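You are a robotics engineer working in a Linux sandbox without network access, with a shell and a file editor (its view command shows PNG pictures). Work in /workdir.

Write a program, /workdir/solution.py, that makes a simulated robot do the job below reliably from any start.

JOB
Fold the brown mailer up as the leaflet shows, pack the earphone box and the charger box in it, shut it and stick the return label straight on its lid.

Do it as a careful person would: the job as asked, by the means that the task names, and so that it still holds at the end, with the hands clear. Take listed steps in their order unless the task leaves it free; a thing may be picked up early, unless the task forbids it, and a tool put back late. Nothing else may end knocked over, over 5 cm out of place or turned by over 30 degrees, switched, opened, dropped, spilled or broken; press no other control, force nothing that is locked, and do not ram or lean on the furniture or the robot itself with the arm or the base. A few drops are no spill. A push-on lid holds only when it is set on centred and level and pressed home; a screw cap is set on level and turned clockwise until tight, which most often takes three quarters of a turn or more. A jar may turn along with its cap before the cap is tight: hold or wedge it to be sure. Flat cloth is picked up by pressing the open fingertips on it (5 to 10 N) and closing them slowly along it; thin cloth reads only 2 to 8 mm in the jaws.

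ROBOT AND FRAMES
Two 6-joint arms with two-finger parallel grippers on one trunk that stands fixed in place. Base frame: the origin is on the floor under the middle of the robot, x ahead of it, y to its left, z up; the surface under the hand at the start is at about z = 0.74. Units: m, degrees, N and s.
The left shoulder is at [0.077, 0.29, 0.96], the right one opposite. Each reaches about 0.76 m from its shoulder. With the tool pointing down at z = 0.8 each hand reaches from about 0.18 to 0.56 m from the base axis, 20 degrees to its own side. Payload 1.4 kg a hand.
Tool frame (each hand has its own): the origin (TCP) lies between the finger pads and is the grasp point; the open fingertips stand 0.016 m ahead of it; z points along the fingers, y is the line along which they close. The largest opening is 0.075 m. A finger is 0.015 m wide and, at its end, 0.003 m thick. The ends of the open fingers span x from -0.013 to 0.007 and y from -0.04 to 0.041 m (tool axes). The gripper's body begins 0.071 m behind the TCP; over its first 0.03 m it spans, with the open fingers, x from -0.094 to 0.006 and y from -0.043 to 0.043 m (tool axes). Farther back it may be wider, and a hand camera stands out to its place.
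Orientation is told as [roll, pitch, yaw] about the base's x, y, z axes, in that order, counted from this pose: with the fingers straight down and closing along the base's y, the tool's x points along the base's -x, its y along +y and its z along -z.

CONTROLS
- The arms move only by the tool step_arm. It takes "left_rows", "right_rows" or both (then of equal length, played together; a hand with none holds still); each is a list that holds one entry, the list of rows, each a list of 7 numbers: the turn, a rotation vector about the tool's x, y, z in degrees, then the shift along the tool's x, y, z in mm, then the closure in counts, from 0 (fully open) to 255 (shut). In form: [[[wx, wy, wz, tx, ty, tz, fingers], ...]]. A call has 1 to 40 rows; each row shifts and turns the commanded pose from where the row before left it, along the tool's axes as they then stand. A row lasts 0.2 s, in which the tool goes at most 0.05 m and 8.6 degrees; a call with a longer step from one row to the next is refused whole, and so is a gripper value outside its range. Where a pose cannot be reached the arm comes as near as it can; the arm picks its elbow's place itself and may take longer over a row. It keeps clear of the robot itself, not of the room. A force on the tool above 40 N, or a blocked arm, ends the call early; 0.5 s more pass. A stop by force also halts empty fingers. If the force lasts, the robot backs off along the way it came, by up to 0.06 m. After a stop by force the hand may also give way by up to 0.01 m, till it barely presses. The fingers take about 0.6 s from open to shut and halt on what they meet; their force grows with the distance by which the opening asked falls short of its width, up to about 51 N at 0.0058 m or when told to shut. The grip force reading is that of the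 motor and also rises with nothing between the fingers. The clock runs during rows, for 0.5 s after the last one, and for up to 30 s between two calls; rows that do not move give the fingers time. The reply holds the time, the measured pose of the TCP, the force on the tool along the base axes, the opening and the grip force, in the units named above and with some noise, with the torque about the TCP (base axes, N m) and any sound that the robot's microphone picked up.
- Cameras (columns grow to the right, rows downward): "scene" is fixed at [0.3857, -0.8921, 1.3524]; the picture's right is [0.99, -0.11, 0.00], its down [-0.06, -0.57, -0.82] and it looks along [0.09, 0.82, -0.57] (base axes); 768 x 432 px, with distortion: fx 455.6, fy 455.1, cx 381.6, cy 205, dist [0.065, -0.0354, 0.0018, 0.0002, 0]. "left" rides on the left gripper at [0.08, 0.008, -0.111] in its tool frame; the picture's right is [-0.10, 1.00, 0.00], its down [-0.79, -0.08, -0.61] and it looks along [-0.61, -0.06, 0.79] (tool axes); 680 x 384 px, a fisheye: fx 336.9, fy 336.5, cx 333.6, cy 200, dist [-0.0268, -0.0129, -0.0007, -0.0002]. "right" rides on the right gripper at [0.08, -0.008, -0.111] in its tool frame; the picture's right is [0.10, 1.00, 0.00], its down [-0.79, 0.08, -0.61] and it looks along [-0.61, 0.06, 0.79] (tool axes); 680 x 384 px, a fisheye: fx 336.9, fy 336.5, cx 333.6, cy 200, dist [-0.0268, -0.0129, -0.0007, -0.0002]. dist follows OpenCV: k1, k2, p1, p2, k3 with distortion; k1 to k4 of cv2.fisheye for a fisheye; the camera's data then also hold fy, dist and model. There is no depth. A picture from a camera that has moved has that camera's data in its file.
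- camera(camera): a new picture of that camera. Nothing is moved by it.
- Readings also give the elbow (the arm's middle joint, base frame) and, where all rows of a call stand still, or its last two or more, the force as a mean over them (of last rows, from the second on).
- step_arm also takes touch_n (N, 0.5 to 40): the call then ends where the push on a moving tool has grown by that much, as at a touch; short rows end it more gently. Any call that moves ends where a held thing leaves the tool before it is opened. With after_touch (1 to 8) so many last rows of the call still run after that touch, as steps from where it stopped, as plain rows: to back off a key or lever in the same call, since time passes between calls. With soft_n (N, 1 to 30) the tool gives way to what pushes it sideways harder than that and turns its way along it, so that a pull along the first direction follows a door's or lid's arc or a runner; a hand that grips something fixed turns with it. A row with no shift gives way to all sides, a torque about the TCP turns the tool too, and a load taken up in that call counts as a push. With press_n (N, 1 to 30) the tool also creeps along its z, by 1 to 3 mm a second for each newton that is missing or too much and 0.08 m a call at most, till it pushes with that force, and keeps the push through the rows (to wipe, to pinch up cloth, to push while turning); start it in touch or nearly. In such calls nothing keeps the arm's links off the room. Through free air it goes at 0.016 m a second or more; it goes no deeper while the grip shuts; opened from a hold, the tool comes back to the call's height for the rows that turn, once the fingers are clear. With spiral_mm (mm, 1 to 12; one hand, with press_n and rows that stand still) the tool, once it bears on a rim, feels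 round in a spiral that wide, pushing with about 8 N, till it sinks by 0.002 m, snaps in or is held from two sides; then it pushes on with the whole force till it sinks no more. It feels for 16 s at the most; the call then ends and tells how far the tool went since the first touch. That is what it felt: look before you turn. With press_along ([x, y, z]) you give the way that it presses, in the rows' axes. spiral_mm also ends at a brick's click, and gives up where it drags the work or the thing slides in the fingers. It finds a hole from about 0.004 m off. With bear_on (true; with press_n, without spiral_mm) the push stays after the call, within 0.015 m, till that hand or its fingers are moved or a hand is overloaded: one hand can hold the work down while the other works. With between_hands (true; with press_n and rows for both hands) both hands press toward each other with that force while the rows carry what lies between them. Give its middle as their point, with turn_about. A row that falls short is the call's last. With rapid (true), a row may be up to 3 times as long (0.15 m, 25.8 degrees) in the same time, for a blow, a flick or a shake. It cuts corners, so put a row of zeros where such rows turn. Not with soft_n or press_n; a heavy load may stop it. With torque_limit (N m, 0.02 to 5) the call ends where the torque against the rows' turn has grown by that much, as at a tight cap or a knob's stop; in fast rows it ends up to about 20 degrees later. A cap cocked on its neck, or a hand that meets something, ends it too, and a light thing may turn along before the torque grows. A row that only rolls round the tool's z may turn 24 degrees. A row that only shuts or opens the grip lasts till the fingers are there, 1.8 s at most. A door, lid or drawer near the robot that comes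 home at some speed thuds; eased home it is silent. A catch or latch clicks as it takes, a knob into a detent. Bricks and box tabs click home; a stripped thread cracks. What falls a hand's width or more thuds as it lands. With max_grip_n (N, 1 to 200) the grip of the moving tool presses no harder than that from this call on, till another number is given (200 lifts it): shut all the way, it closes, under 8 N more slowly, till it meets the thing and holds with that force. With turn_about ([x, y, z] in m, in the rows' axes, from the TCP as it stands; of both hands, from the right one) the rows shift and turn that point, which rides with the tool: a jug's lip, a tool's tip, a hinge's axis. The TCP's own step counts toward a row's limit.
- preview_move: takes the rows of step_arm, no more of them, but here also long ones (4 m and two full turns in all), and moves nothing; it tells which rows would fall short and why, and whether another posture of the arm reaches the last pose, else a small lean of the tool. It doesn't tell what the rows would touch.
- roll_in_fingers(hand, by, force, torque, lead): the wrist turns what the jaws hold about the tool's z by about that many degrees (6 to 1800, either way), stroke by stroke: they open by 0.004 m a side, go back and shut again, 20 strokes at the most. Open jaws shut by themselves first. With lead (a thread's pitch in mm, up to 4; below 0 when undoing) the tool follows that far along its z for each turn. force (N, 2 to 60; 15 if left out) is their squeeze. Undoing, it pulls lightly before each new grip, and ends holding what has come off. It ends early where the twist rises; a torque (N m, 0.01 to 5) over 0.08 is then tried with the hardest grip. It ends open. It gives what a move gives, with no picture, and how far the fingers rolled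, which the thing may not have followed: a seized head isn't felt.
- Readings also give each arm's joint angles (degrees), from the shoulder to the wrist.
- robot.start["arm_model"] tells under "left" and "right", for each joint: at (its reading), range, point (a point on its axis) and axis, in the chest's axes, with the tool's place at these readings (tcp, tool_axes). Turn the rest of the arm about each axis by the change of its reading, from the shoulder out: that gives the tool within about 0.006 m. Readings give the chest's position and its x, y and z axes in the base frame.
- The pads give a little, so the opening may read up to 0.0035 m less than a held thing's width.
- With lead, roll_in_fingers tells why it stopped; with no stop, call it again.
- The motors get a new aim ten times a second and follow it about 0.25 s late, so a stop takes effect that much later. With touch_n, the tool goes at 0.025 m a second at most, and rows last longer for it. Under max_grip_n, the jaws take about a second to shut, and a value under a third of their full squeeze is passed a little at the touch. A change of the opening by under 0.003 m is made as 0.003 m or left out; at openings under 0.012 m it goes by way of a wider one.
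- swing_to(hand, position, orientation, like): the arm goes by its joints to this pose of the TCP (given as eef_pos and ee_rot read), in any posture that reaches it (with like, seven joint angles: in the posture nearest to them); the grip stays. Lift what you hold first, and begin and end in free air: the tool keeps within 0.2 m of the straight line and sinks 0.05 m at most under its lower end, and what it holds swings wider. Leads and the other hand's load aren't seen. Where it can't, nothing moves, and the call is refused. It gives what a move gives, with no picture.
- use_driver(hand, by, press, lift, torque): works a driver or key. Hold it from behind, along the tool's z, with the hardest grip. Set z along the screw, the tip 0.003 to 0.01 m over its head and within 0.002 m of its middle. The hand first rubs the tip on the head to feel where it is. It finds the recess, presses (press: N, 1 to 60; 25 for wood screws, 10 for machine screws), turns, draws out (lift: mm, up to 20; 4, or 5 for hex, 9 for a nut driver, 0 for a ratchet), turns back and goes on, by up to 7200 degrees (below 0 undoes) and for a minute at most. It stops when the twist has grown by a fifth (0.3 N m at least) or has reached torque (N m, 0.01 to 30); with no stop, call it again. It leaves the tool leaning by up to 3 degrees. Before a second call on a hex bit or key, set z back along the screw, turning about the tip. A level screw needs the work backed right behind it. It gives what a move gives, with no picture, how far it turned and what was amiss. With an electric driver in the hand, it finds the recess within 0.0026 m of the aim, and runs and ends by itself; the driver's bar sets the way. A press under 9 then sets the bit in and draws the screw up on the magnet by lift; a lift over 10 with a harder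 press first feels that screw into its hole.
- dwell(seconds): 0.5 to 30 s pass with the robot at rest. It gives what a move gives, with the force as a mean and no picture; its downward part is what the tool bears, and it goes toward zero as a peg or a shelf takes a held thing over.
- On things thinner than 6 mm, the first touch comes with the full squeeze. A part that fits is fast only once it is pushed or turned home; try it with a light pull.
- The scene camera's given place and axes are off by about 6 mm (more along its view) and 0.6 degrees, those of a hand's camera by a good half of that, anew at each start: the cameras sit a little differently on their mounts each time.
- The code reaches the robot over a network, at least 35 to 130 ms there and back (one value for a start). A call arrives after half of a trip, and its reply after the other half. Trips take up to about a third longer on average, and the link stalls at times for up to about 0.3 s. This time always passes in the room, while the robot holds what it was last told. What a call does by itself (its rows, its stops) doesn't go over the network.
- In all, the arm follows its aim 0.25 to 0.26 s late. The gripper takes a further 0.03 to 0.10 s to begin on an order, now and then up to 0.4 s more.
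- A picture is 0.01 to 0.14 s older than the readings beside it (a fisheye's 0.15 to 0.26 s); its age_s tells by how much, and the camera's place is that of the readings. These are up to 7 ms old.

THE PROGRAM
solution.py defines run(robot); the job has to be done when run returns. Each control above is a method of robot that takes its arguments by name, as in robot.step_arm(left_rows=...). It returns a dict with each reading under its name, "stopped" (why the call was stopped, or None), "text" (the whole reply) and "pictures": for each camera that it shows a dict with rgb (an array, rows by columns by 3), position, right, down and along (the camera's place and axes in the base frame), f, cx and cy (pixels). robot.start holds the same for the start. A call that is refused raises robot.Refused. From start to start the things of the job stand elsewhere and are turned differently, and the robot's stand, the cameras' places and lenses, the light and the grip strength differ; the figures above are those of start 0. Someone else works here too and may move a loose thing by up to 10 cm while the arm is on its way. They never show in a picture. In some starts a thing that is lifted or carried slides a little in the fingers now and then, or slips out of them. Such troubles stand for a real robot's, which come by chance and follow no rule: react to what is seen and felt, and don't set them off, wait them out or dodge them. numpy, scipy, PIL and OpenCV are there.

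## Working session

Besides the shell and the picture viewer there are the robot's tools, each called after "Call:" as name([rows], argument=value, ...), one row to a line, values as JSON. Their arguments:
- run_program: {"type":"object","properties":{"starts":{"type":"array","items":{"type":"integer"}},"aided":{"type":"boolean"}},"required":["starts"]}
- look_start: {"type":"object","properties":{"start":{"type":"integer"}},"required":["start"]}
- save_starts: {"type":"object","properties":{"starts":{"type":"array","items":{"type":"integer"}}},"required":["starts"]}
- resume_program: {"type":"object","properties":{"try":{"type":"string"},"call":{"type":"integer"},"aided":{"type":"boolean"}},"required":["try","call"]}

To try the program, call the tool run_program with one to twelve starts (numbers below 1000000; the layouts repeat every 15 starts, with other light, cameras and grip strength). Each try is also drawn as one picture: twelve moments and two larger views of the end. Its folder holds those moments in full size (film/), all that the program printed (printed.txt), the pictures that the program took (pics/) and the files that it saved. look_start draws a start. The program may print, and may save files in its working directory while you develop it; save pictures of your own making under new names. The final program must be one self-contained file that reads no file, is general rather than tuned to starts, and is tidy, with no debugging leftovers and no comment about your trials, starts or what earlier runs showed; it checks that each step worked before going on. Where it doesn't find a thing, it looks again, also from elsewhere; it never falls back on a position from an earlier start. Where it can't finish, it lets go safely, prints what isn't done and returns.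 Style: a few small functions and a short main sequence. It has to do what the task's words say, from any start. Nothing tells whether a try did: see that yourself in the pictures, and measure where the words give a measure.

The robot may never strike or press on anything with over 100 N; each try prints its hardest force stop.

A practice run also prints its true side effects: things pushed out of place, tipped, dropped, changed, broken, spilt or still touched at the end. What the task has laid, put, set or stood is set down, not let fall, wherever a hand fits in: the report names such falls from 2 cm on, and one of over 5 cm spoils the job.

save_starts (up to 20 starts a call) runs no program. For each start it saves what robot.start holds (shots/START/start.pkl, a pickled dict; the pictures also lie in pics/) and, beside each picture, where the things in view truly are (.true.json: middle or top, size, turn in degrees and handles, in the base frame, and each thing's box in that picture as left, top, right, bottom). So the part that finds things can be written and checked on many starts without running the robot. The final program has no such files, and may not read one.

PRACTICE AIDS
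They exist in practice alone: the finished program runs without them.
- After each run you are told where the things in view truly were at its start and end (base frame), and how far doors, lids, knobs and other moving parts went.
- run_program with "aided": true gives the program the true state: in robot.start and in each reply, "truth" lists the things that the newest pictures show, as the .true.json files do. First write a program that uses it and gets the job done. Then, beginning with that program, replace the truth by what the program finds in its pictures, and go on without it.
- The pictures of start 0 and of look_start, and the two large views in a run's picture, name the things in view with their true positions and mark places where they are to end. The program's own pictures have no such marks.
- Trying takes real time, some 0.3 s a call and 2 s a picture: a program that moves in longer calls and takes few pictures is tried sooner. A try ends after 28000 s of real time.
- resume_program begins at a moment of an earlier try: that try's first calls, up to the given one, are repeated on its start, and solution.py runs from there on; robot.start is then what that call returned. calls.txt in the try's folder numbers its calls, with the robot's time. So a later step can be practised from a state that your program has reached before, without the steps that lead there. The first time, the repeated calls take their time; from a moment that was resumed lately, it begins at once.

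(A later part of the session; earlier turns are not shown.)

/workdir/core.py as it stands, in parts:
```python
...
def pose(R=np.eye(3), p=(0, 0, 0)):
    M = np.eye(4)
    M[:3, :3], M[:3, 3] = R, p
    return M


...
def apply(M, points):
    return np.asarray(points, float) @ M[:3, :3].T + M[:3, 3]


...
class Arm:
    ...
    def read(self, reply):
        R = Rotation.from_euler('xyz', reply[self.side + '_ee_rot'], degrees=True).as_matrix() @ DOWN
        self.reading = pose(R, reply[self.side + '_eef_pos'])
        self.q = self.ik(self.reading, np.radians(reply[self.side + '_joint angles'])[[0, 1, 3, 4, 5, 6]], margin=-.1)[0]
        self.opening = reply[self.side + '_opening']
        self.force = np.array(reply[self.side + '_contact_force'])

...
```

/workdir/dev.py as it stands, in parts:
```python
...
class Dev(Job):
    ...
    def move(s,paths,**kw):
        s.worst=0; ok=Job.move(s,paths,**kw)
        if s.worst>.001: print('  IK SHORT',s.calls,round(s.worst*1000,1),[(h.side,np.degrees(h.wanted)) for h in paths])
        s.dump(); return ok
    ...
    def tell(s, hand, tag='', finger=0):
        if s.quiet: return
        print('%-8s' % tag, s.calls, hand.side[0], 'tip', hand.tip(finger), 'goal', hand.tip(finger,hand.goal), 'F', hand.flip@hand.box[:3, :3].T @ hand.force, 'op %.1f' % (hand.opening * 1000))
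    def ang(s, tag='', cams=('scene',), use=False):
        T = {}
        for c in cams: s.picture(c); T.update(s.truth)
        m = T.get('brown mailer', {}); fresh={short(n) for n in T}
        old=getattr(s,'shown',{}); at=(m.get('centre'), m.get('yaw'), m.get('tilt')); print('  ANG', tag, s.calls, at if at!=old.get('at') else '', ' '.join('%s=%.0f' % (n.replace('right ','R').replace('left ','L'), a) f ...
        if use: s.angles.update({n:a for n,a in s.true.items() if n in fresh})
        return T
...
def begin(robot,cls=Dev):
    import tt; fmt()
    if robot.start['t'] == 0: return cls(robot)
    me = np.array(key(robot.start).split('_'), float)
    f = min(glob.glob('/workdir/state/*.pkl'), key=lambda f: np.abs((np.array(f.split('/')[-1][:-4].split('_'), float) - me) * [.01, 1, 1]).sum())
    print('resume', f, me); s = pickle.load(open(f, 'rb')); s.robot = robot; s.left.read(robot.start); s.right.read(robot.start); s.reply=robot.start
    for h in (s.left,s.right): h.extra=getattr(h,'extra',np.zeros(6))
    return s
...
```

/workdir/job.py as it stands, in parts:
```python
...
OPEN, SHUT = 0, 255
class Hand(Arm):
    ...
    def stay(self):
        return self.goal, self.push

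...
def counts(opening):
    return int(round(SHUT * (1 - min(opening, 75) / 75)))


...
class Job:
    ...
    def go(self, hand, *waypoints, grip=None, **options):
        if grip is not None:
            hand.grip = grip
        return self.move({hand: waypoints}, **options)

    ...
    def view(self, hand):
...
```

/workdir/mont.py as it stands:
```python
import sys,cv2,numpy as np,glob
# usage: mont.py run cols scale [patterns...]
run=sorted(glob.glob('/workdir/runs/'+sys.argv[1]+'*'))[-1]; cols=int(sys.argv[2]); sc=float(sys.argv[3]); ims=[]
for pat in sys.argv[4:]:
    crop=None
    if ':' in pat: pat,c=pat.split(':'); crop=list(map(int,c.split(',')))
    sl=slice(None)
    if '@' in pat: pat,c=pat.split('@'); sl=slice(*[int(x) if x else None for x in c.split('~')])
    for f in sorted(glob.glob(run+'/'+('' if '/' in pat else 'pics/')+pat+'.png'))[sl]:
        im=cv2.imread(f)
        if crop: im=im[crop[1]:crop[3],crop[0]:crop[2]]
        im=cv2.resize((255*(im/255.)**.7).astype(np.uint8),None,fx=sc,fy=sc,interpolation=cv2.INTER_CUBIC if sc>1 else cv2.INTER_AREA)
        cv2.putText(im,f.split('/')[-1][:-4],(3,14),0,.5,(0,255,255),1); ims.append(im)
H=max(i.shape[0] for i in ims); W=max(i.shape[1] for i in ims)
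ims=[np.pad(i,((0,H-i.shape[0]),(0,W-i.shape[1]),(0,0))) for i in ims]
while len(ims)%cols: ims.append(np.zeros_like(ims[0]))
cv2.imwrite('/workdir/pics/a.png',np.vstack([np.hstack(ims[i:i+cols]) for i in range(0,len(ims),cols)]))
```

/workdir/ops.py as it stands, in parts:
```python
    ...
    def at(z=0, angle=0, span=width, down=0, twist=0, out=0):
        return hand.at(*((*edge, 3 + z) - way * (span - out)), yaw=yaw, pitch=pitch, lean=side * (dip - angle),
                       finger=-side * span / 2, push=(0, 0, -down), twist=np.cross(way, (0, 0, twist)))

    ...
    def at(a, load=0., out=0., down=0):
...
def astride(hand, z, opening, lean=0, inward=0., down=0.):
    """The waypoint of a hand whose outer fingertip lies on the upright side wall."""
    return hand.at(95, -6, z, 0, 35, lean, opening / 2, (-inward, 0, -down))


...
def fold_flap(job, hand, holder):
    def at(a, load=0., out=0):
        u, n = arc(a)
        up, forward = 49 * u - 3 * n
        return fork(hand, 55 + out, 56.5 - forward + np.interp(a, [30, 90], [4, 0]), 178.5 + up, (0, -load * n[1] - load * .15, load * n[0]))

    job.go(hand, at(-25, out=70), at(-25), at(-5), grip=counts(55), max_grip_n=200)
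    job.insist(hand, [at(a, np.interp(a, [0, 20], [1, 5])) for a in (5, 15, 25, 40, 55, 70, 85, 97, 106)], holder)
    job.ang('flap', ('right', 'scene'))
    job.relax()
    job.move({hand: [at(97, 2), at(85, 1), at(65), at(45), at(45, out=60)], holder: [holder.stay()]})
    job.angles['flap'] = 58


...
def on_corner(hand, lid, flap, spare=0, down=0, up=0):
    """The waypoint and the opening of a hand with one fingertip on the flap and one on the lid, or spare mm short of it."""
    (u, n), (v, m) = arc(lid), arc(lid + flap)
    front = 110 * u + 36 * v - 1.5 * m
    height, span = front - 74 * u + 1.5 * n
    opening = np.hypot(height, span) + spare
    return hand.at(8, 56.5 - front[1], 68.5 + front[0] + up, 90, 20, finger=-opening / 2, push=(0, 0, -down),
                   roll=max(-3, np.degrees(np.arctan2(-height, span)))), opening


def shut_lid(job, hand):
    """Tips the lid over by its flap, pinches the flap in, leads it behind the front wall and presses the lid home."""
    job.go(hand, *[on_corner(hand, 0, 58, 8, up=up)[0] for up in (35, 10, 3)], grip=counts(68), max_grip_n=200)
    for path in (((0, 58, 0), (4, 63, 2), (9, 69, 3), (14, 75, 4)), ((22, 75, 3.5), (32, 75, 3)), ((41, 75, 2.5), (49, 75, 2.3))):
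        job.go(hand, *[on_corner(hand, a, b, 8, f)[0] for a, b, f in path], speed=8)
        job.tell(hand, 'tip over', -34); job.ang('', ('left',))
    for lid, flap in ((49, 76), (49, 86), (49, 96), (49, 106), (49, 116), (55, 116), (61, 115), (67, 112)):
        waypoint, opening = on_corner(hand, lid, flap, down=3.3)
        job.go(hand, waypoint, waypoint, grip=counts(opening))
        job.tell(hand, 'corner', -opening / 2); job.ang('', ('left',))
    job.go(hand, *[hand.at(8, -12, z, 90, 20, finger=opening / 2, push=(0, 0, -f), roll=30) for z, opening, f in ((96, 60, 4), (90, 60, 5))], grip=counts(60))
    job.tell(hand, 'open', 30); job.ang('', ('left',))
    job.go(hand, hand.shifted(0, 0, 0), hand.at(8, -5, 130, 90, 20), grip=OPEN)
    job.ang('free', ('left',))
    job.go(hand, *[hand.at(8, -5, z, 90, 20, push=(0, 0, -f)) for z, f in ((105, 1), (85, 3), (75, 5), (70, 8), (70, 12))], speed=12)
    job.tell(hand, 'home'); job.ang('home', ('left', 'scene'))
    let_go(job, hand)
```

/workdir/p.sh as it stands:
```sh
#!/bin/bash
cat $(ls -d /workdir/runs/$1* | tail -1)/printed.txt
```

```bash
cd /workdir; ./p.sh | cut -c1-170 | grep -v insist | head -68; python3 mont.py 068 4 .55 '*left@-17~'
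```

```text
resume /workdir/state/382.7_0.3507_-0.2775.pkl [382.7   0.4  -0.3]
DESYNC   339 r tip [226.9  21.3 165.8] goal [230.3  -5.7 130. ] F [-1.3 -0.5 -0.6] op 24.5
synced   340 r tip [227.6  -6.8 130.9] goal [230.3  -5.7 130. ] F [-2.8 -1.8 -1.1] op 24.5
look 341 right True 99 0.60 moved [  8.8 -29.  -33.1] box [ 368.3 -175.5] -92.7 lid -2(0)
  ANG carried 343 ([0.369, -0.094, 0.744], -101.0, 1) Rinner=99
look 346 left True 101 0.58 moved [ 5.6 -8.5  2. ] box [380.1 -92.2] -100.1 lid -1(0)
look 349 left True 277 0.78 moved [-1.  -0.5  1.1] box [380.3 -91.6] -100.5 lid -1(0)
holds    351 l tip [ 59.7  55.2 112. ] goal [ 58.   56.5 116. ] F [-0.2  0.2 -0.6] op 2.0
look 354 right True 128 0.54 moved [10.6 -3.4  0.4] box [377.2 -83.8] -97.9 lid 0(1)
  ANG flap 366 ([0.363, -0.103, 0.744], -102.0, 2) flap=109 Lwing=2 lid=2
  ANG  369 ([0.363, -0.103, 0.743], -102.0, 2) flap=55 front=89
look 372 right True 145 0.55 moved [-20.4  11.6  -3.7] box [371.4 -98.5] -101.1 lid -2(2) flap 56(55)
  ANG wing 386 ([0.37, -0.103, 0.743], -101.0, 1) Rwing=126
flat     388 r tip [ 60.7  56.7 113.7] goal [ 57.  56. 116.] F [ 0.9 -2.6  0.3] op 5.1
  ANG flat 390 ([0.365, -0.102, 0.742], -102.0, 0) lid=1 Rwing=172
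look 394 left True 212 0.66 moved [ -3.3 -10.5   1.9] box [380.9 -95.3] -101.7 lid 1(1)
  ANG wing 408 ([0.371, -0.101, 0.742], -105.0, 0) Lwing=127
flat     410 l tip [ 59.9  54.3 115.2] goal [ 57.  56. 116.] F [ 2.1 -4.4  0.5] op 4.8
  ANG flat 412 ([0.37, -0.103, 0.742], -104.0, 0) Lwing=172
  ANG wings 419 ([0.377, -0.114, 0.741], -103.0, 0) Lwing=100 Rwing=103
CHECKPOINT wings call 420 t 461.4
look 423 left True 208 0.76 moved [17.5 -7.7 -1.8] box [ 383.3 -113.7] -101.9 lid 2(1) flap 53(55)
look 426 right True 117 0.57 moved [10.7  3.2  5.4] box [ 383.9 -102. ] -102.6 lid 1(1) flap 51(55)
look 429 right True 186 0.81 moved [ 0.6  0.6 -2.7] box [ 383.7 -101.9] -102.2 lid 0(1) flap 53(55)
tip over 431 r tip [  8.7  -3.8 173.3] goal [  8.   -6.6 177.4] F [-1.6  2.9  3.5] op 68.0
  ANG  432  back=91 flap=82 lid=13
tip over 433 r tip [  8.2 -34.  151.1] goal [  8.  -37.2 152.8] F [-0.9  1.8  3.2] op 68.0
  ANG  434  lid=28
tip over 435 r tip [  8.5 -55.4 124.5] goal [  8.  -57.7 121.8] F [-0.1  1.6  2.8] op 68.3
  ANG  436 ([0.378, -0.115, 0.741], -103.0, 0) lid=42
corner   437 r tip [  8.  -53.  120.4] goal [  8.  -56.9 121.2] F [-0.7  1.   3.2] op 58.5
  ANG  438 ([0.377, -0.114, 0.741], -103.0, 0) lid=47
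corner   439 r tip [  8.5 -53.4 114. ] goal [  8.  -53.  116.3] F [-0.8  1.9  2.2] op 53.7
  ANG  440 ([0.376, -0.114, 0.741], -103.0, 0) flap=84 lid=51
corner   441 r tip [  8.9 -54.6 109.1] goal [  8.  -48.4 112. ] F [-1.1  0.9  2.1] op 49.6
  ANG  442  lid=55
corner   443 r tip [ 10.8 -51.4 104.9] goal [  8.  -43.1 108.7] F [-1.6  0.1  1.2] op 44.9
  ANG  444 ([0.381, -0.116, 0.741], -102.0, 0) flap=80 lid=58
corner   445 r tip [ 12.6 -45.3 101.6] goal [  8.  -37.3 106.3] F [-1.1  0.5  1.6] op 40.5
  ANG  446 ([0.389, -0.119, 0.741], -102.0, 0) flap=71 lid=63
corner   447 r tip [ 13.  -49.1  89.8] goal [  8.  -40.7  96.3] F [-1.3  0.7  1. ] op 40.5
  ANG  448 ([0.39, -0.119, 0.741], -102.0, 0) lid=68
corner   449 r tip [ 12.9 -51.5  80.5] goal [  8.  -43.7  86. ] F [-0.8  1.7  2. ] op 40.5
  ANG  450  lid=72
corner   451 r tip [ 13.  -53.5  69.4] goal [  8.  -46.9  75.5] F [-0.   0.6  2.4] op 43.5
  ANG  452 ([0.391, -0.119, 0.741], -102.0, 0) flap=67 lid=77
open     453 r tip [ 14.4 -20.6  78.3] goal [  7.9 -11.9  90.1] F [0.2 0.5 2.4] op 60.5
  ANG  454 ([0.385, -0.121, 0.741], -102.0, 0) flap=55 lid=85
  ANG free 456 ([0.406, -0.123, 0.741], -105.0, 0) flap=57 lid=48
home     457 r tip [ 9.4 -9.9 72.9] goal [ 8. -5. 70.] F [ 0.3 -3.1 17.3] op 74.1
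  ANG home 459 ([0.41, -0.124, 0.741], -105.0, 0) flap=39 lid=87
  ANG end 464 ([0.409, -0.124, 0.741], -105.0, 0) flap=45 lid=50
```

View /workdir/pics/a.png

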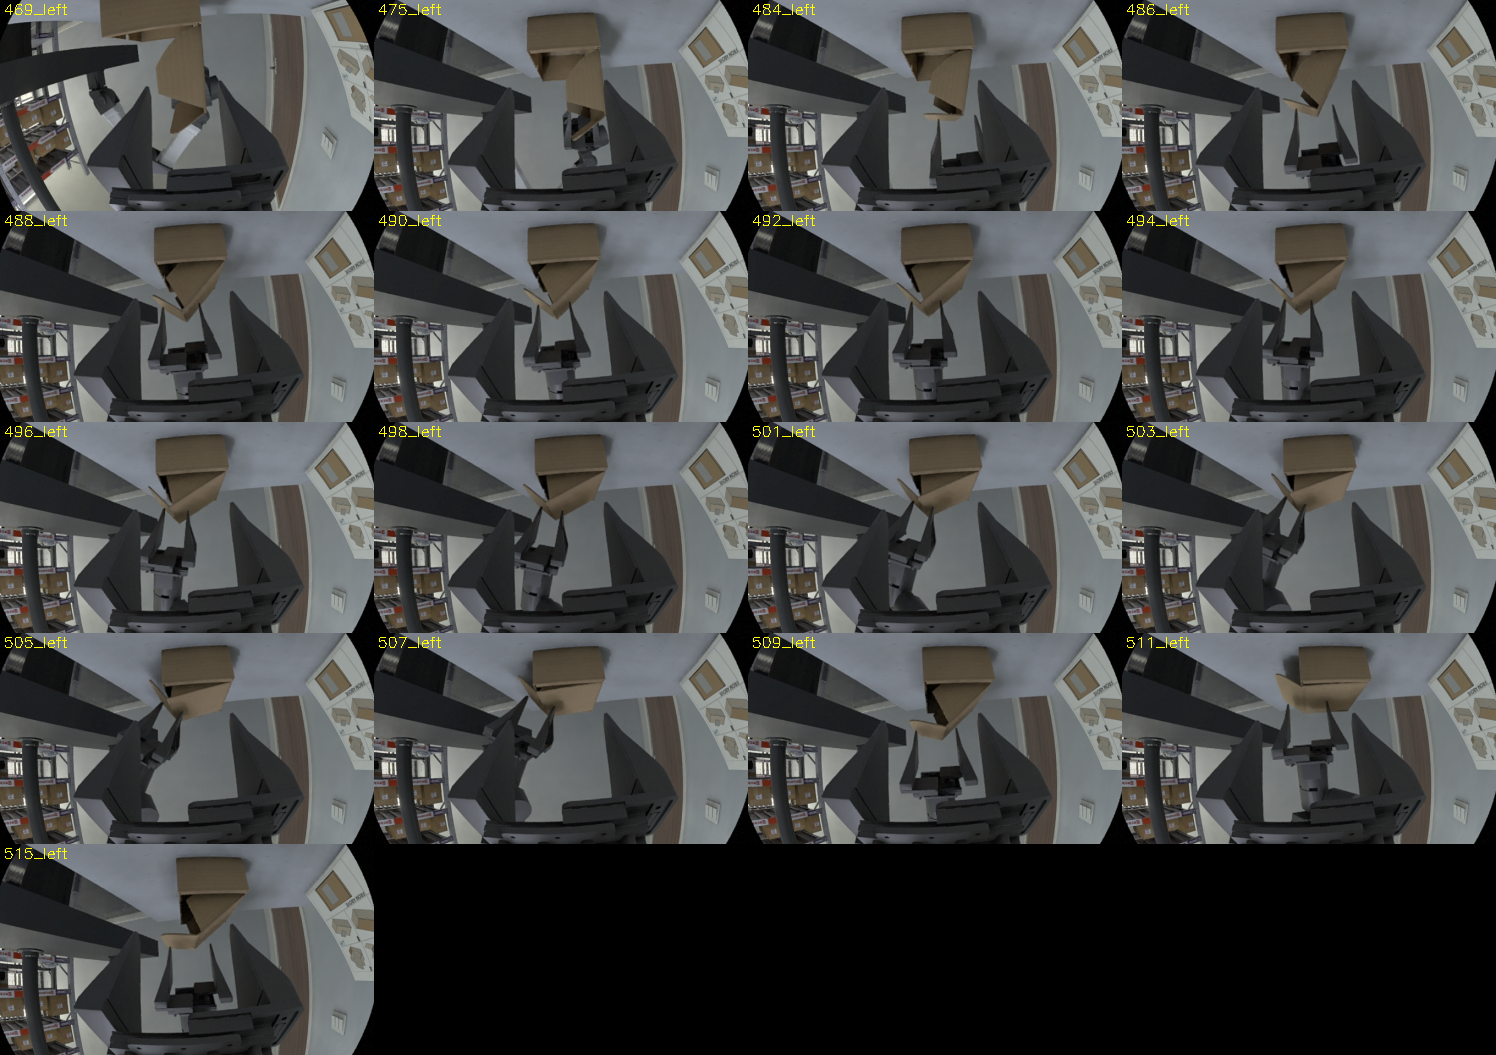

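```bash
cd /workdir
python3 - <<'E'
s=open('ops.py').read()
s=s.replace("for a in (5, 15, 25, 40, 55, 70, 85, 97, 106)]","for a in (5, 15, 25, 40, 55, 70, 85, 100, 113, 125, 134)]")
s=s.replace("job.move({hand: [at(97, 2), at(85, 1), at(65), at(45), at(45, out=60)], holder: [holder.stay()]})\n    job.angles['flap'] = 58","job.move({hand: [at(125, 2), at(110, 1), at(90), at(65), at(65, out=60)], holder: [holder.stay()]})\n    job.angles['flap'] = 80")
a=s.index("    job.go(hand, *[on_corner(hand, 0, 58"); b=s.index("        waypoint, opening = on_corner")
s=s[:a]+'''    rest = job.angles['flap']
    job.go(hand, *[on_corner(hand, 0, rest, 8, up=up)[0] for up in (35, 10, 3)], grip=counts(62), max_grip_n=200)
    for path in (((0, 0, 0), (4, 6, 2), (9, 14, 3), (14, 22, 4)), ((20, 24, 3.5), (27, 24, 3))):
        job.go(hand, *[on_corner(hand, a, rest + b, 15, f)[0] for a, b, f in path], speed=8)
        job.tell(hand, 'tip over', -31); job.ang('', ('left',))
    for lid, flap in ((30, 100), (32, 110), (35, 120), (45, 120), (55, 120), (61, 120), (67, 120)):
'''+s[b:]
s=s.replace("on_corner(hand, 0, rest, 8, up=up)","on_corner(hand, 0, rest, 4, up=up)").replace("roll=max(-3, ","roll=max(-6, ")
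open('ops.py','w').write(s)
E
```

```text
(no output)
```

Call:
resume_program(try="064_start8", call=336, aided=true)

```text
start 8: the program ran to its end; ended at 498 s after 127 calls; force stops 0; side effects: none; picture: runs/069_start8/film.png
truly, at the start (base frame, m): brown mailer middle [0.346, -0.119, 0.741], turned -91.0 degrees; earphone box middle [0.285, 0.273, 0.749], turned 2.0 degrees; brown mailer inside top [0.35, -0.119, 0.743], turned -91.0 degrees; charger box middle [0.406, 0.283, 0.75], turned -30.0 degrees; return label middle [0.547, 0.166, 0.815], turned -59.0 degrees; brown mailer left inner wall middle [0.348, 0.081, 0.741], turned to 0.0 degrees (shut 90.0, open 0.0); brown mailer front wall middle [0.256, -0.118, 0.741], turned to 0.0 degrees (shut 90.0, open 0.0); brown mailer left wall top middle [0.348, 0.045, 0.741], turned to 0.0 degrees (shut 90.0, open 0.0); brown mailer left front ear middle [0.259, -0.003, 0.741], turned to -0.0 degrees (shut 90.0, open 0.0); brown mailer left outer wall middle [0.347, 0.008, 0.741], turned to -0.0 degrees (shut 90.0, open 0.0); brown mailer right front ear middle [0.257, -0.233, 0.741], turned to -0.0 degrees (shut 90.0, open 0.0); label feeder middle [0.582, 0.187, 0.777], turned -59.0 degrees; brown mailer right outer wall middle [0.345, -0.246, 0.741], turned to -0.0 degrees (shut 90.0, open 0.0); brown mailer back wall middle [0.436, -0.12, 0.741], turned to -0.0 degrees (shut 90.0, open 0.0); brown mailer left back ear middle [0.436, -0.005, 0.741], turned to 0.0 degrees (shut 90.0, open 0.0); brown mailer right wall top middle [0.345, -0.283, 0.741], turned to 0.0 degrees (shut 90.0, open 0.0)
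truly, at the end (base frame, m): brown mailer middle [0.364, -0.111, 0.741], turned -103.0 degrees; earphone box middle [0.285, 0.273, 0.749], turned 2.0 degrees; charger box middle [0.406, 0.283, 0.75], turned -30.0 degrees; return label middle [0.547, 0.166, 0.815], turned -59.0 degrees; brown mailer lid middle [0.365, -0.111, 0.806], turned to 91.5 degrees (shut 90.0, open 0.0); brown mailer right wall top middle [0.344, -0.199, 0.809], turned to 80.5 degrees (shut 90.0, open 0.0); brown mailer left wall top middle [0.385, -0.023, 0.809], turned to 80.9 degrees (shut 90.0, open 0.0); brown mailer tuck flap middle [0.312, -0.098, 0.774], turned to 88.1 degrees (shut 90.0, open 0.0); brown mailer front wall middle [0.309, -0.098, 0.775], turned to 89.3 degrees (shut 90.0, open 0.0); brown mailer right lid wing middle [0.348, -0.185, 0.782], turned to 103.1 degrees (shut 90.0, open 0.0); brown mailer back wall middle [0.419, -0.123, 0.775], turned to 90.9 degrees (shut 90.0, open 0.0); brown mailer right inner wall middle [0.345, -0.195, 0.777], turned to 98.8 degrees (shut 90.0, open 0.0); brown mailer right outer wall middle [0.343, -0.202, 0.775], turned to 89.7 degrees (shut 90.0, open 0.0); brown mailer left inner wall middle [0.384, -0.027, 0.777], turned to 98.4 degrees (shut 90.0, open 0.0); brown mailer left outer wall middle [0.386, -0.02, 0.775], turned to 89.7 degrees (shut 90.0, open 0.0); label feeder middle [0.582, 0.187, 0.777], turned -59.0 degrees
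truly, parts that move: brown mailer left inner wall turns from 90 (shut) to 0 (open) degrees: 0 at the start, 0 to 99.5 on the way, 98.4 at the end; brown mailer front wall turns from 90 (shut) to 0 (open) degrees: 0 at the start, 0 to 89.5 on the way, 89.3 at the end; brown mailer left wall top turns from 90 (shut) to 0 (open) degrees: 0 at the start, 0 to 80.9 on the way, 80.9 at the end; brown mailer left front ear turns from 90 (shut) to 0 (open) degrees: -0 at the start, -0 to 89.6 on the way, 89.5 at the end; brown mailer left outer wall turns from 90 (shut) to 0 (open) degrees: -0 at the start, -0 to 90 on the way, 89.7 at the end; brown mailer right front ear turns from 90 (shut) to 0 (open) degrees: -0 at the start, -0 to 89.5 on the way, 89.5 at the end; brown mailer right outer wall turns from 90 (shut) to 0 (open) degrees: -0 at the start, -0 to 89.7 on the way, 89.7 at the end; brown mailer back wall turns from 90 (shut) to 0 (open) degrees: -0 at the start, -0 to 91.1 on the way, 90.9 at the end
6  46.  115.9] err [1.9 8.6 4.8] F [1.7 0.4 0.1] holder [ 1.1  3.5 -0. ]
  insist 407 [ 60.1  50.7 115.9] err [ 3.1  3.7 -2.1] F [ 0.6 -2.   0.5] holder [ 0.6  3.1 -0. ]
  insist 408 [ 60.1  50.8 116. ] err [ 0.7  4.4 -0.3] F [ 0.9 -1.9  1.2] holder [0.7 2.6 0.4]
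  ANG wing 410 ([0.369, -0.099, 0.742], -105.0, 0) Lwing=126
flat     412 l tip [ 60.6  55.4 115.2] goal [ 57.  56. 116.] F [ 2.  -3.4  0.5] op 5.1
  ANG flat 414 ([0.363, -0.098, 0.742], -104.0, 0) Lwing=172
  ANG wings 421 ([0.368, -0.11, 0.741], -104.0, 0) front=90 Lwing=100 Rwing=103
CHECKPOINT wings call 422 t 463.6
look 425 left True 205 0.75 moved [13.2 -7.1 -1.3] box [ 373.4 -109.6] -103.6 lid 2(1) flap 64(67)
look 428 right True 100 0.50 moved [1.4 2.2 1.2] box [ 372.6 -107.2] -104.6 lid 2(1) flap 63(67)
look 431 right True 188 0.85 moved [-0.1  0.3 -2.6] box [ 372.6 -107.1] -103.7 lid 0(1) flap 64(67)
tip over 433 r tip [  8.2   2.3 167. ] goal [  8.  -2. 170.] F [-1.8  2.7  2.7] op 61.5
  ANG  434  back=91 flap=94 lid=12
tip over 435 r tip [  8.3 -19.8 150.2] goal [  8.  -23.3 152.2] F [-1.4  2.2  2.3] op 61.9
  ANG  436  flap=104
corner   437 r tip [  7.8 -18.3 144.4] goal [  8.  -27.  141.8] F [-0.3  2.   4.4] op 46.6
  ANG  438 ([0.36, -0.107, 0.741], -105.0, 0) flap=115 lid=16
corner   439 r tip [  7.9 -20.5 140.5] goal [  8.  -25.1 134.3] F [0.3 0.7 7.9] op 44.2
  ANG  440 ([0.36, -0.108, 0.741], -104.0, 0) lid=20
  NOTE 441 480.3 ['stopped in row 3 (right hand): the held thing left the tool; the commanded pose is now the measured one']
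corner   442 r tip [  9.3 -26.3 130.6] goal [  8.  -23.2 126.6] F [ 0.4 -2.5  7.5] op 38.1
  ANG  443 ([0.362, -0.108, 0.741], -104.0, 0) lid=33
corner   444 r tip [  8.2 -35.9 114.1] goal [  8.  -32.  111.9] F [-0.7 -0.9  5.6] op 37.7
  ANG  445 ([0.365, -0.108, 0.741], -104.0, 0) lid=44
corner   446 r tip [  7.9 -41.1  94.7] goal [  8.  -38.2  95.9] F [-0.2 -0.3  3.7] op 37.7
  ANG  447 ([0.368, -0.109, 0.741], -104.0, 0) lid=57
corner   448 r tip [  7.7 -43.5  84.4] goal [  8.  -40.6  85.8] F [0.2 0.5 3.4] op 37.7
  ANG  449  flap=113 lid=64
corner   450 r tip [  7.1 -45.3  71.4] goal [  8.  -41.9  75.6] F [-0.5  0.5  2.9] op 37.7
  ANG  451  lid=72
open     452 r tip [ 10.1 -17.6  81.2] goal [  7.9 -11.9  90.1] F [-0.7 -0.4  2. ] op 59.8
  ANG  453 ([0.364, -0.111, 0.741], -103.0, 0) flap=97 lid=81
  ANG free 455  
home     456 r tip [ 13.  -10.4  69.3] goal [ 8. -5. 70.] F [ 0.5 -4.6 16.2] op 74.5
  ANG home 458  flap=88 lid=92
  ANG end 463
```

```bash
cd /workdir; ./p.sh | cut -c1-170 | grep -v insist | head -32; python3 mont.py 069 4 .55 '*left@-16~'
```

```text
resume /workdir/state/382.7_0.3507_-0.2775.pkl [382.7   0.4  -0.3]
DESYNC   339 r tip [227.2  21.9 166. ] goal [230.3  -5.7 130. ] F [-1.4  0.1 -0.1] op 24.5
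synced   340 r tip [228.1  -6.7 130.8] goal [230.3  -5.7 130. ] F [-1.5 -0.9  0. ] op 24.5
look 341 right True 101 0.59 moved [  8.7 -31.7 -34.3] box [ 371.5 -176.5] -93.0 lid -2(0)
  ANG carried 343 ([0.366, -0.092, 0.745], -101.0, 1) Rinner=99
look 346 left True 96 0.56 moved [ 3.2 -3.6  2.6] box [376.4 -89.1] -100.0 lid -1(0)
look 349 left True 294 0.77 moved [-0.4 -1.1  0.4] box [376.5 -88.7] -100.5 lid -1(0)
holds    351 l tip [ 59.7  55.  113.1] goal [ 58.   56.5 116. ] F [-0.8 -0.5  0.3] op 2.0
look 354 right True 138 0.57 moved [6.9 9.  1.5] box [371.9 -80.8] -101.5 lid -1(1)
  ANG flap 368 ([0.362, -0.098, 0.745], -101.0, 4) flap=129 lid=5
  ANG  371 ([0.363, -0.099, 0.743], -101.0, 1) flap=67 lid=2
look 374 right True 150 0.54 moved [-10.7   1.5  -2.2] box [369.5 -90.2] -101.8 lid -2(2) flap 69(67)
  ANG wing 388 ([0.368, -0.1, 0.742], -101.0, 0) Rwing=131
flat     390 r tip [ 59.7  57.3 114.4] goal [ 57.  56. 116.] F [ 1.1 -2.2  1.1] op 5.8
  ANG flat 392 ([0.362, -0.098, 0.742], -102.0, 0) Rwing=172
look 396 left True 267 0.85 moved [ 7.5 -7.   0.8] box [370.5 -94.7] -103.7 lid -2(1)
  ANG wing 410 ([0.369, -0.099, 0.742], -105.0, 0) Lwing=126
flat     412 l tip [ 60.6  55.4 115.2] goal [ 57.  56. 116.] F [ 2.  -3.4  0.5] op 5.1
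  ANG flat 414 ([0.363, -0.098, 0.742], -104.0, 0) Lwing=172
  ANG wings 421 ([0.368, -0.11, 0.741], -104.0, 0) front=90 Lwing=100 Rwing=103
CHECKPOINT wings call 422 t 463.6
look 425 left True 205 0.75 moved [13.2 -7.1 -1.3] box [ 373.4 -109.6] -103.6 lid 2(1) flap 64(67)
look 428 right True 100 0.50 moved [1.4 2.2 1.2] box [ 372.6 -107.2] -104.6 lid 2(1) flap 63(67)
look 431 right True 188 0.85 moved [-0.1  0.3 -2.6] box [ 372.6 -107.1] -103.7 lid 0(1) flap 64(67)
tip over 433 r tip [  8.2   2.3 167. ] goal [  8.  -2. 170.] F [-1.8  2.7  2.7] op 61.5
  ANG  434  back=91 flap=94 lid=12
tip over 435 r tip [  8.3 -19.8 150.2] goal [  8.  -23.3 152.2] F [-1.4  2.2  2.3] op 61.9
  ANG  436  flap=104
corner   437 r tip [  7.8 -18.3 144.4] goal [  8.  -27.  141.8] F [-0.3  2.   4.4] op 46.6
  ANG  438 ([0.36, -0.107, 0.741], -105.0, 0) flap=115 lid=16
corner   439 r tip [  7.9 -20.5 140.5] goal [  8.  -25.1 134.3] F [0.3 0.7 7.9] op 44.2
  ANG  440 ([0.36, -0.108, 0.741], -104.0, 0) lid=20
```

View /workdir/pics/a.png

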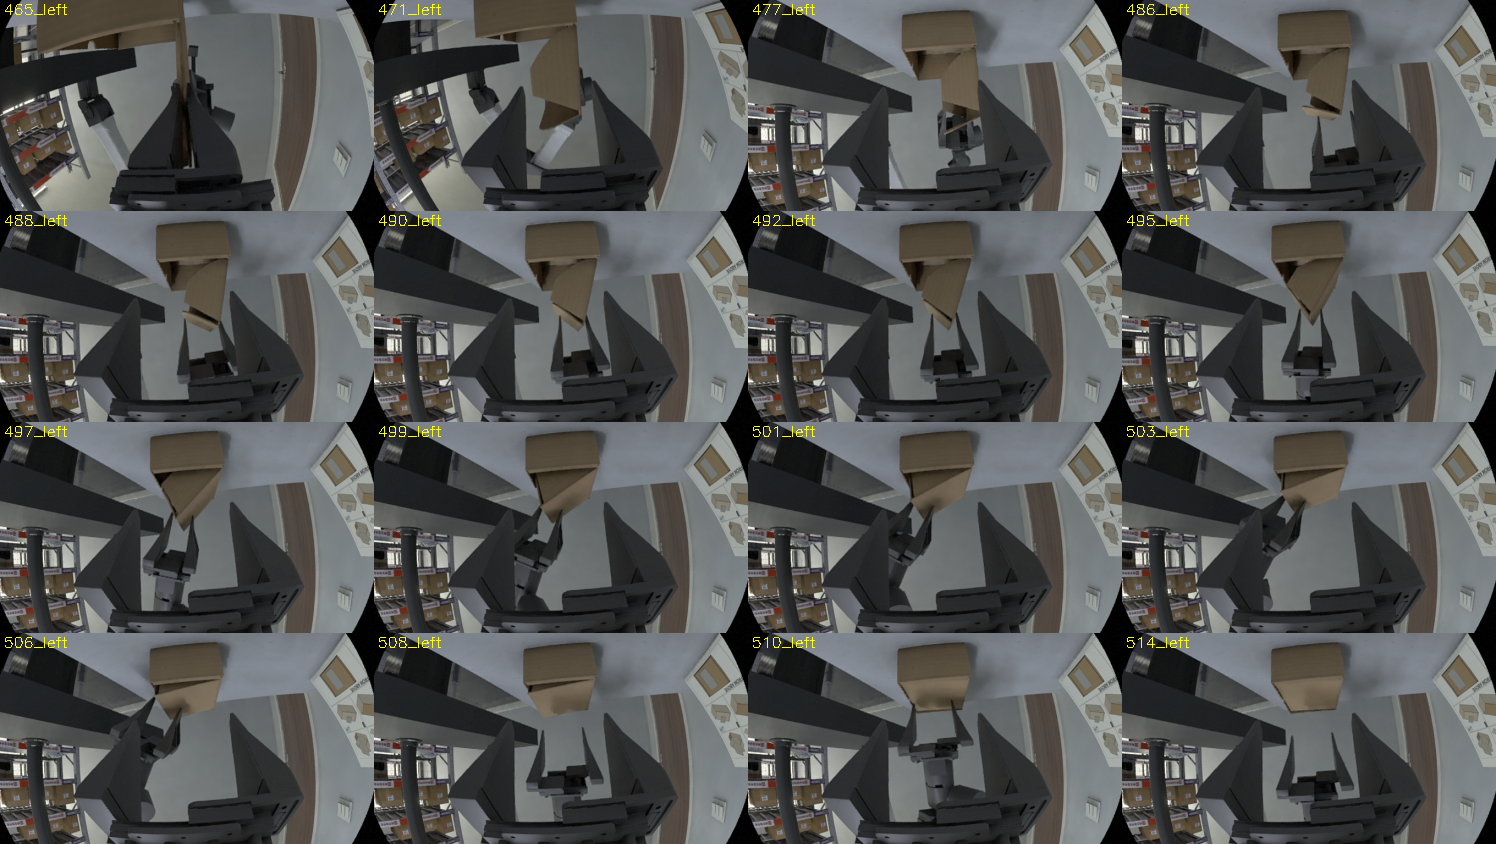

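```bash
cd /workdir; cp solution.py old/sol069.py
cat > solution.py <<'E'
import sys; sys.path.insert(0,'/workdir')
from dev import *
from ops import *
def run(robot):
    s=begin(robot); L,R=s.left,s.right
    s.go(L,astride(L,32,24),astride(L,110,24,10),L.at(200,-6,150,0,35,30),grip=counts(24),max_grip_n=200)
    F=pose(rz(-59),(.547,.166,TABLE))
    def show(tag):
        T=s.ang(tag,('left',)); print(tag,s.calls,{k:v for k,v in T.get('return label',{}).items() if k!='box'}, apply(inv(F)@L.now,(.0065,0,.016))/MM, F[:3,:3].T@L.force, L.opening)
    at=lambda x,y,z,p=55,**k: L.at(x,y,z,0,p,spin=90,box=F,**k)
    s.go(L,L.at(0,-30,150,0,15,box=F),grip=OPEN); s.view(L); show('above')
    s.go(L,L.at(0,-50,80,0,35,box=F)); s.view(L); show('front')
    s.go(L,at(6,-75,110)); s.view(L); show('side')
    s.go(L,at(6,-55,75),grip=counts(30)); s.view(L); show('near')
    s.go(L,at(6,-29,75),at(6,-29,75),speed=8); show('in')
    s.go(L,*[at(6,-29,75)]*4,grip=SHUT,max_grip_n=15); show('shut')
    for y,z in ((-32,85),(-36,100),(-40,120),(-45,145),(-60,175)):
        s.go(L,at(6,y,z),speed=8); show('pull')
    s.ang('',('scene',))
    s.go(L,at(6,-140,130),at(6,-140,80),speed=15); show('low'); s.ang('',('scene',))
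    for y,z in ((-140,60),(-142,45),(-146,30),(-150,15),(-150,8)):
        s.go(L,at(6,y,z),speed=8); show('lay')
    s.go(L,at(6,-150,8),at(6,-150,8),grip=counts(10)); show('open')
    s.go(L,at(6,-165,10),speed=5); show('out')
    s.go(L,at(6,-185,14),speed=5); show('out')
    s.go(L,at(6,-185,70)); show('away'); s.ang('',('scene',))
E
```

```text
(no output)
```

Call:
resume_program(try="064_start8", call=336, aided=true)

```text
start 8: the program ran to its end; ended at 424 s after 54 calls; force stops 0; side effects: return box right side is still touched; return box right inner is still touched; picture: runs/070_start8/film.png
truly, at the start (base frame, m): brown mailer middle [0.346, -0.119, 0.741], turned -91.0 degrees; earphone box middle [0.285, 0.273, 0.749], turned 2.0 degrees; brown mailer inside top [0.35, -0.119, 0.743], turned -91.0 degrees; charger box middle [0.406, 0.283, 0.75], turned -30.0 degrees; return label middle [0.547, 0.166, 0.815], turned -59.0 degrees; brown mailer left inner wall middle [0.348, 0.081, 0.741], turned to 0.0 degrees (shut 90.0, open 0.0); brown mailer front wall middle [0.256, -0.118, 0.741], turned to 0.0 degrees (shut 90.0, open 0.0); brown mailer left wall top middle [0.348, 0.045, 0.741], turned to 0.0 degrees (shut 90.0, open 0.0); brown mailer left front ear middle [0.259, -0.003, 0.741], turned to -0.0 degrees (shut 90.0, open 0.0); brown mailer left outer wall middle [0.347, 0.008, 0.741], turned to -0.0 degrees (shut 90.0, open 0.0); brown mailer right front ear middle [0.257, -0.233, 0.741], turned to -0.0 degrees (shut 90.0, open 0.0); label feeder middle [0.582, 0.187, 0.777], turned -59.0 degrees; brown mailer right outer wall middle [0.345, -0.246, 0.741], turned to -0.0 degrees (shut 90.0, open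 0.0); brown mailer back wall middle [0.436, -0.12, 0.741], turned to -0.0 degrees (shut 90.0, open 0.0); brown mailer left back ear middle [0.436, -0.005, 0.741], turned to 0.0 degrees (shut 90.0, open 0.0); brown mailer right wall top middle [0.345, -0.283, 0.741], turned to 0.0 degrees (shut 90.0, open 0.0)
truly, at the end (base frame, m): brown mailer middle [0.394, -0.188, 0.765], turned -92.0 degrees; earphone box middle [0.285, 0.273, 0.749], turned 2.0 degrees; charger box middle [0.406, 0.283, 0.75], turned -30.0 degrees; return label middle [0.442, 0.11, 0.74], turned -60.0 degrees; brown mailer right outer wall middle [0.388, -0.281, 0.8], turned to 89.7 degrees (shut 90.0, open 0.0); brown mailer right inner wall middle [0.388, -0.274, 0.801], turned to 100.1 degrees (shut 90.0, open 0.0); brown mailer right front ear middle [0.356, -0.277, 0.795], turned to 89.5 degrees (shut 90.0, open 0.0); brown mailer right wall top middle [0.384, -0.277, 0.834], turned to 80.2 degrees (shut 90.0, open 0.0); brown mailer front wall middle [0.333, -0.186, 0.792], turned to 89.2 degrees (shut 90.0, open 0.0); brown mailer right lid wing middle [0.435, -0.294, 0.894], turned to -0.5 degrees (shut 90.0, open 0.0); brown mailer back wall middle [0.447, -0.189, 0.805], turned to 89.2 degrees (shut 90.0, open 0.0); brown mailer lid middle [0.438, -0.187, 0.893], turned to 0.4 degrees (shut 90.0, open 0.0); brown mailer left outer wall middle [0.392, -0.094, 0.798], turned to 89.6 degrees (shut 90.0, open 0.0); brown mailer left wall top middle [0.389, -0.097, 0.831], turned to 81.0 degrees (shut 90.0, open 0.0); brown mailer left front ear middle [0.361, -0.096, 0.793], turned to 89.5 degrees (shut 90.0, open 0.0); brown mailer left inner wall middle [0.392, -0.101, 0.799], turned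 to 98.3 degrees (shut 90.0, open 0.0)
truly, parts that move: brown mailer left inner wall turns from 90 (shut) to 0 (open) degrees: 0 at the start, 0 to 99.5 on the way, 98.3 at the end; brown mailer front wall turns from 90 (shut) to 0 (open) degrees: 0 at the start, 0 to 89.2 on the way, 89.2 at the end; brown mailer left wall top turns from 90 (shut) to 0 (open) degrees: 0 at the start, 0 to 81 on the way, 81 at the end; brown mailer left front ear turns from 90 (shut) to 0 (open) degrees: -0 at the start, -0 to 89.6 on the way, 89.5 at the end; brown mailer left outer wall turns from 90 (shut) to 0 (open) degrees: -0 at the start, -0 to 90 on the way, 89.6 at the end; brown mailer right front ear turns from 90 (shut) to 0 (open) degrees: -0 at the start, -0 to 89.5 on the way, 89.5 at the end; brown mailer right outer wall turns from 90 (shut) to 0 (open) degrees: -0 at the start, -0 to 89.7 on the way, 89.7 at the end; brown mailer back wall turns from 90 (shut) to 0 (open) degrees: -0 at the start, -0 to 89.2 on the way, 89.2 at the end
 0.887]} [ -8.8 -43.6 144.3] [-1.   1.5 -2.6] 0.0
  ANG pull 367  
pull 367 {'name': 'return label', 'centre': [0.514, 0.148, 0.888], 'size': [0.06, 0.085, 0.0], 'yaw': -60.0, 'tilt': 41, 'foot_top_z': [0.86, 0.915]} [ -7.3 -60.1 172.9] [-0.4  0.6 -0.3] 0.0
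  ANG  368  
  ANG low 370  
low 370 {'name': 'return label', 'centre': [0.444, 0.11, 0.794], 'size': [0.06, 0.085, 0.0], 'yaw': -60.0, 'tilt': 42, 'foot_top_z': [0.766, 0.822]} [  -7.3 -140.9   80.3] [ 0.4 -0.1  0.4] 0.0
  ANG  371  
  ANG lay 373  
lay 373 {'name': 'return label', 'centre': [0.443, 0.111, 0.773], 'size': [0.06, 0.085, 0.0], 'yaw': -60.0, 'tilt': 42, 'foot_top_z': [0.745, 0.801]} [  -8.6 -141.2   59. ] [-0.1 -0.9  0.6] 0.0
  ANG lay 375 ([0.392, -0.188, 0.765], -91.0, 6) 
lay 375 {'name': 'return label', 'centre': [0.446, 0.113, 0.763], 'size': [0.06, 0.085, 0.0], 'yaw': -60.0, 'tilt': 32, 'foot_top_z': [0.74, 0.786]} [  -8.3 -141.8   44.3] [-0.1  0.5  0.7] 0.0
  ANG lay 377 ([0.393, -0.188, 0.765], -91.0, 6) 
lay 377 {'name': 'return label', 'centre': [0.445, 0.114, 0.755], 'size': [0.06, 0.085, 0.0], 'yaw': -60.0, 'tilt': 18, 'foot_top_z': [0.74, 0.77]} [  -9.9 -145.5   28.4] [-0.2  0.8  0. ] 0.0
  ANG lay 379  
lay 379 {'name': 'return label', 'centre': [0.444, 0.111, 0.749], 'size': [0.06, 0.085, 0.0], 'yaw': -60.0, 'tilt': 2, 'foot_top_z': [0.74, 0.758]} [  -7.4 -149.4   16.3] [-1.7  1.2  1.1] 0.0
  ANG lay 381  front=89
lay 381 {'name': 'return label', 'centre': [0.444, 0.111, 0.748], 'size': [0.06, 0.085, 0.0], 'yaw': -60.0, 'tilt': 1, 'foot_top_z': [0.74, 0.757]} [  -7.7 -149.6   14.8] [-3.6 -0.8  3. ] 0.0
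  ANG open 383  
open 383 {'name': 'return label', 'centre': [0.442, 0.11, 0.745], 'size': [0.06, 0.085, 0.0], 'yaw': -60.0, 'tilt': 0, 'foot_top_z': [0.74, 0.749]} [  -7.6 -149.7   11.7] [-1.6 -0.3  0.5] 0.0099
  ANG out 385  
out 385 {'name': 'return label', 'centre': [0.442, 0.11, 0.74], 'size': [0.06, 0.085, 0.0], 'yaw': -60.0, 'tilt': 0, 'foot_top_z': [0.74, 0.741]} [  -6.1 -163.2   12.7] [-0.3  0.1  0.3] 0.0099
  ANG out 387  
out 387 {'name': 'return label', 'centre': [0.442, 0.11, 0.74], 'size': [0.06, 0.085, 0.0], 'yaw': -60.0, 'tilt': 0, 'foot_top_z': [0.74, 0.741]} [  -5.4 -184.1   16.3] [-0.8 -0.2  0.2] 0.0099
  ANG away 389 ([0.394, -0.188, 0.765], -92.0, 6) 
away 389 {'name': 'return label', 'centre': [0.442, 0.11, 0.74], 'size': [0.06, 0.085, 0.0], 'yaw': -60.0, 'tilt': 0, 'foot_top_z': [0.74, 0.741]} [  -7.4 -184.8   71.2] [-1.8  1.3 -0.3] 0.0099
  ANG  390
```

```bash
cd /workdir; ./p.sh | cut -c1-250 | grep -v ANG | head -12; python3 mont.py 070 4 .6 '*left'
```

```text
resume /workdir/state/382.7_0.3507_-0.2775.pkl [382.7   0.4  -0.3]
above 341 {'name': 'return label', 'centre': [0.547, 0.166, 0.815], 'size': [0.06, 0.085, 0.0], 'yaw': -59.0, 'tilt': 0, 'foot_top_z': [0.814, 0.816]} [ -0.3 -29.8 149.8] [-1.7 -2.2 -0.1] 0.0748
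front 345 {'name': 'return label', 'centre': [0.547, 0.166, 0.815], 'size': [0.06, 0.085, 0.0], 'yaw': -59.0, 'tilt': 0, 'foot_top_z': [0.814, 0.816]} [ -1.8 -50.2  78.7] [ 2.6  0.8 -0.4] 0.0748
side 349 {'name': 'return label', 'centre': [0.547, 0.166, 0.815], 'size': [0.06, 0.085, 0.0], 'yaw': -59.0, 'tilt': 0, 'foot_top_z': [0.814, 0.816]} [ -8.  -75.  106.6] [ 2.1 -0.4 -0.8] 0.0748
near 353 {'name': 'return label', 'centre': [0.547, 0.166, 0.815], 'size': [0.06, 0.085, 0.0], 'yaw': -59.0, 'tilt': 0, 'foot_top_z': [0.814, 0.816]} [ -8.4 -55.5  75.9] [ 0.2 -0.5  0.2] 0.0303
in 355 {'name': 'return label', 'centre': [0.547, 0.166, 0.815], 'size': [0.06, 0.085, 0.0], 'yaw': -59.0, 'tilt': 0, 'foot_top_z': [0.814, 0.816]} [ -6.9 -28.9  76.3] [-0.6 -0.2 -0.2] 0.0303
shut 357 {'name': 'return label', 'centre': [0.547, 0.166, 0.816], 'size': [0.06, 0.085, 0.0], 'yaw': -59.0, 'tilt': 0, 'foot_top_z': [0.815, 0.818]} [ -6.9 -30.9  75.2] [-2.6 -4.3  2.2] 0.0027
pull 359 {'name': 'return label', 'centre': [0.549, 0.167, 0.824], 'size': [0.06, 0.085, 0.0], 'yaw': -60.0, 'tilt': 3, 'foot_top_z': [0.815, 0.833]} [ -5.1 -29.6  90.4] [ 0.2  0.3 -0.7] 0.0
pull 361 {'name': 'return label', 'centre': [0.542, 0.166, 0.83], 'size': [0.06, 0.085, 0.0], 'yaw': -60.0, 'tilt': 18, 'foot_top_z': [0.815, 0.845]} [ -7.6 -34.6 102.6] [ 0.5  1.2 -1.1] 0.0
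pull 363 {'name': 'return label', 'centre': [0.535, 0.163, 0.839], 'size': [0.06, 0.085, 0.0], 'yaw': -60.0, 'tilt': 33, 'foot_top_z': [0.815, 0.862]} [ -8.7 -38.2 119.7] [-0.4  0.3 -1.7] 0.0
pull 365 {'name': 'return label', 'centre': [0.528, 0.159, 0.859], 'size': [0.06, 0.085, 0.0], 'yaw': -60.0, 'tilt': 40, 'foot_top_z': [0.832, 0.887]} [ -8.8 -43.6 144.3] [-1.   1.5 -2.6] 0.0
pull 367 {'name': 'return label', 'centre': [0.514, 0.148, 0.888], 'size': [0.06, 0.085, 0.0], 'yaw': -60.0, 'tilt': 41, 'foot_top_z': [0.86, 0.915]} [ -7.3 -60.1 172.9] [-0.4  0.6 -0.3] 0.0
```

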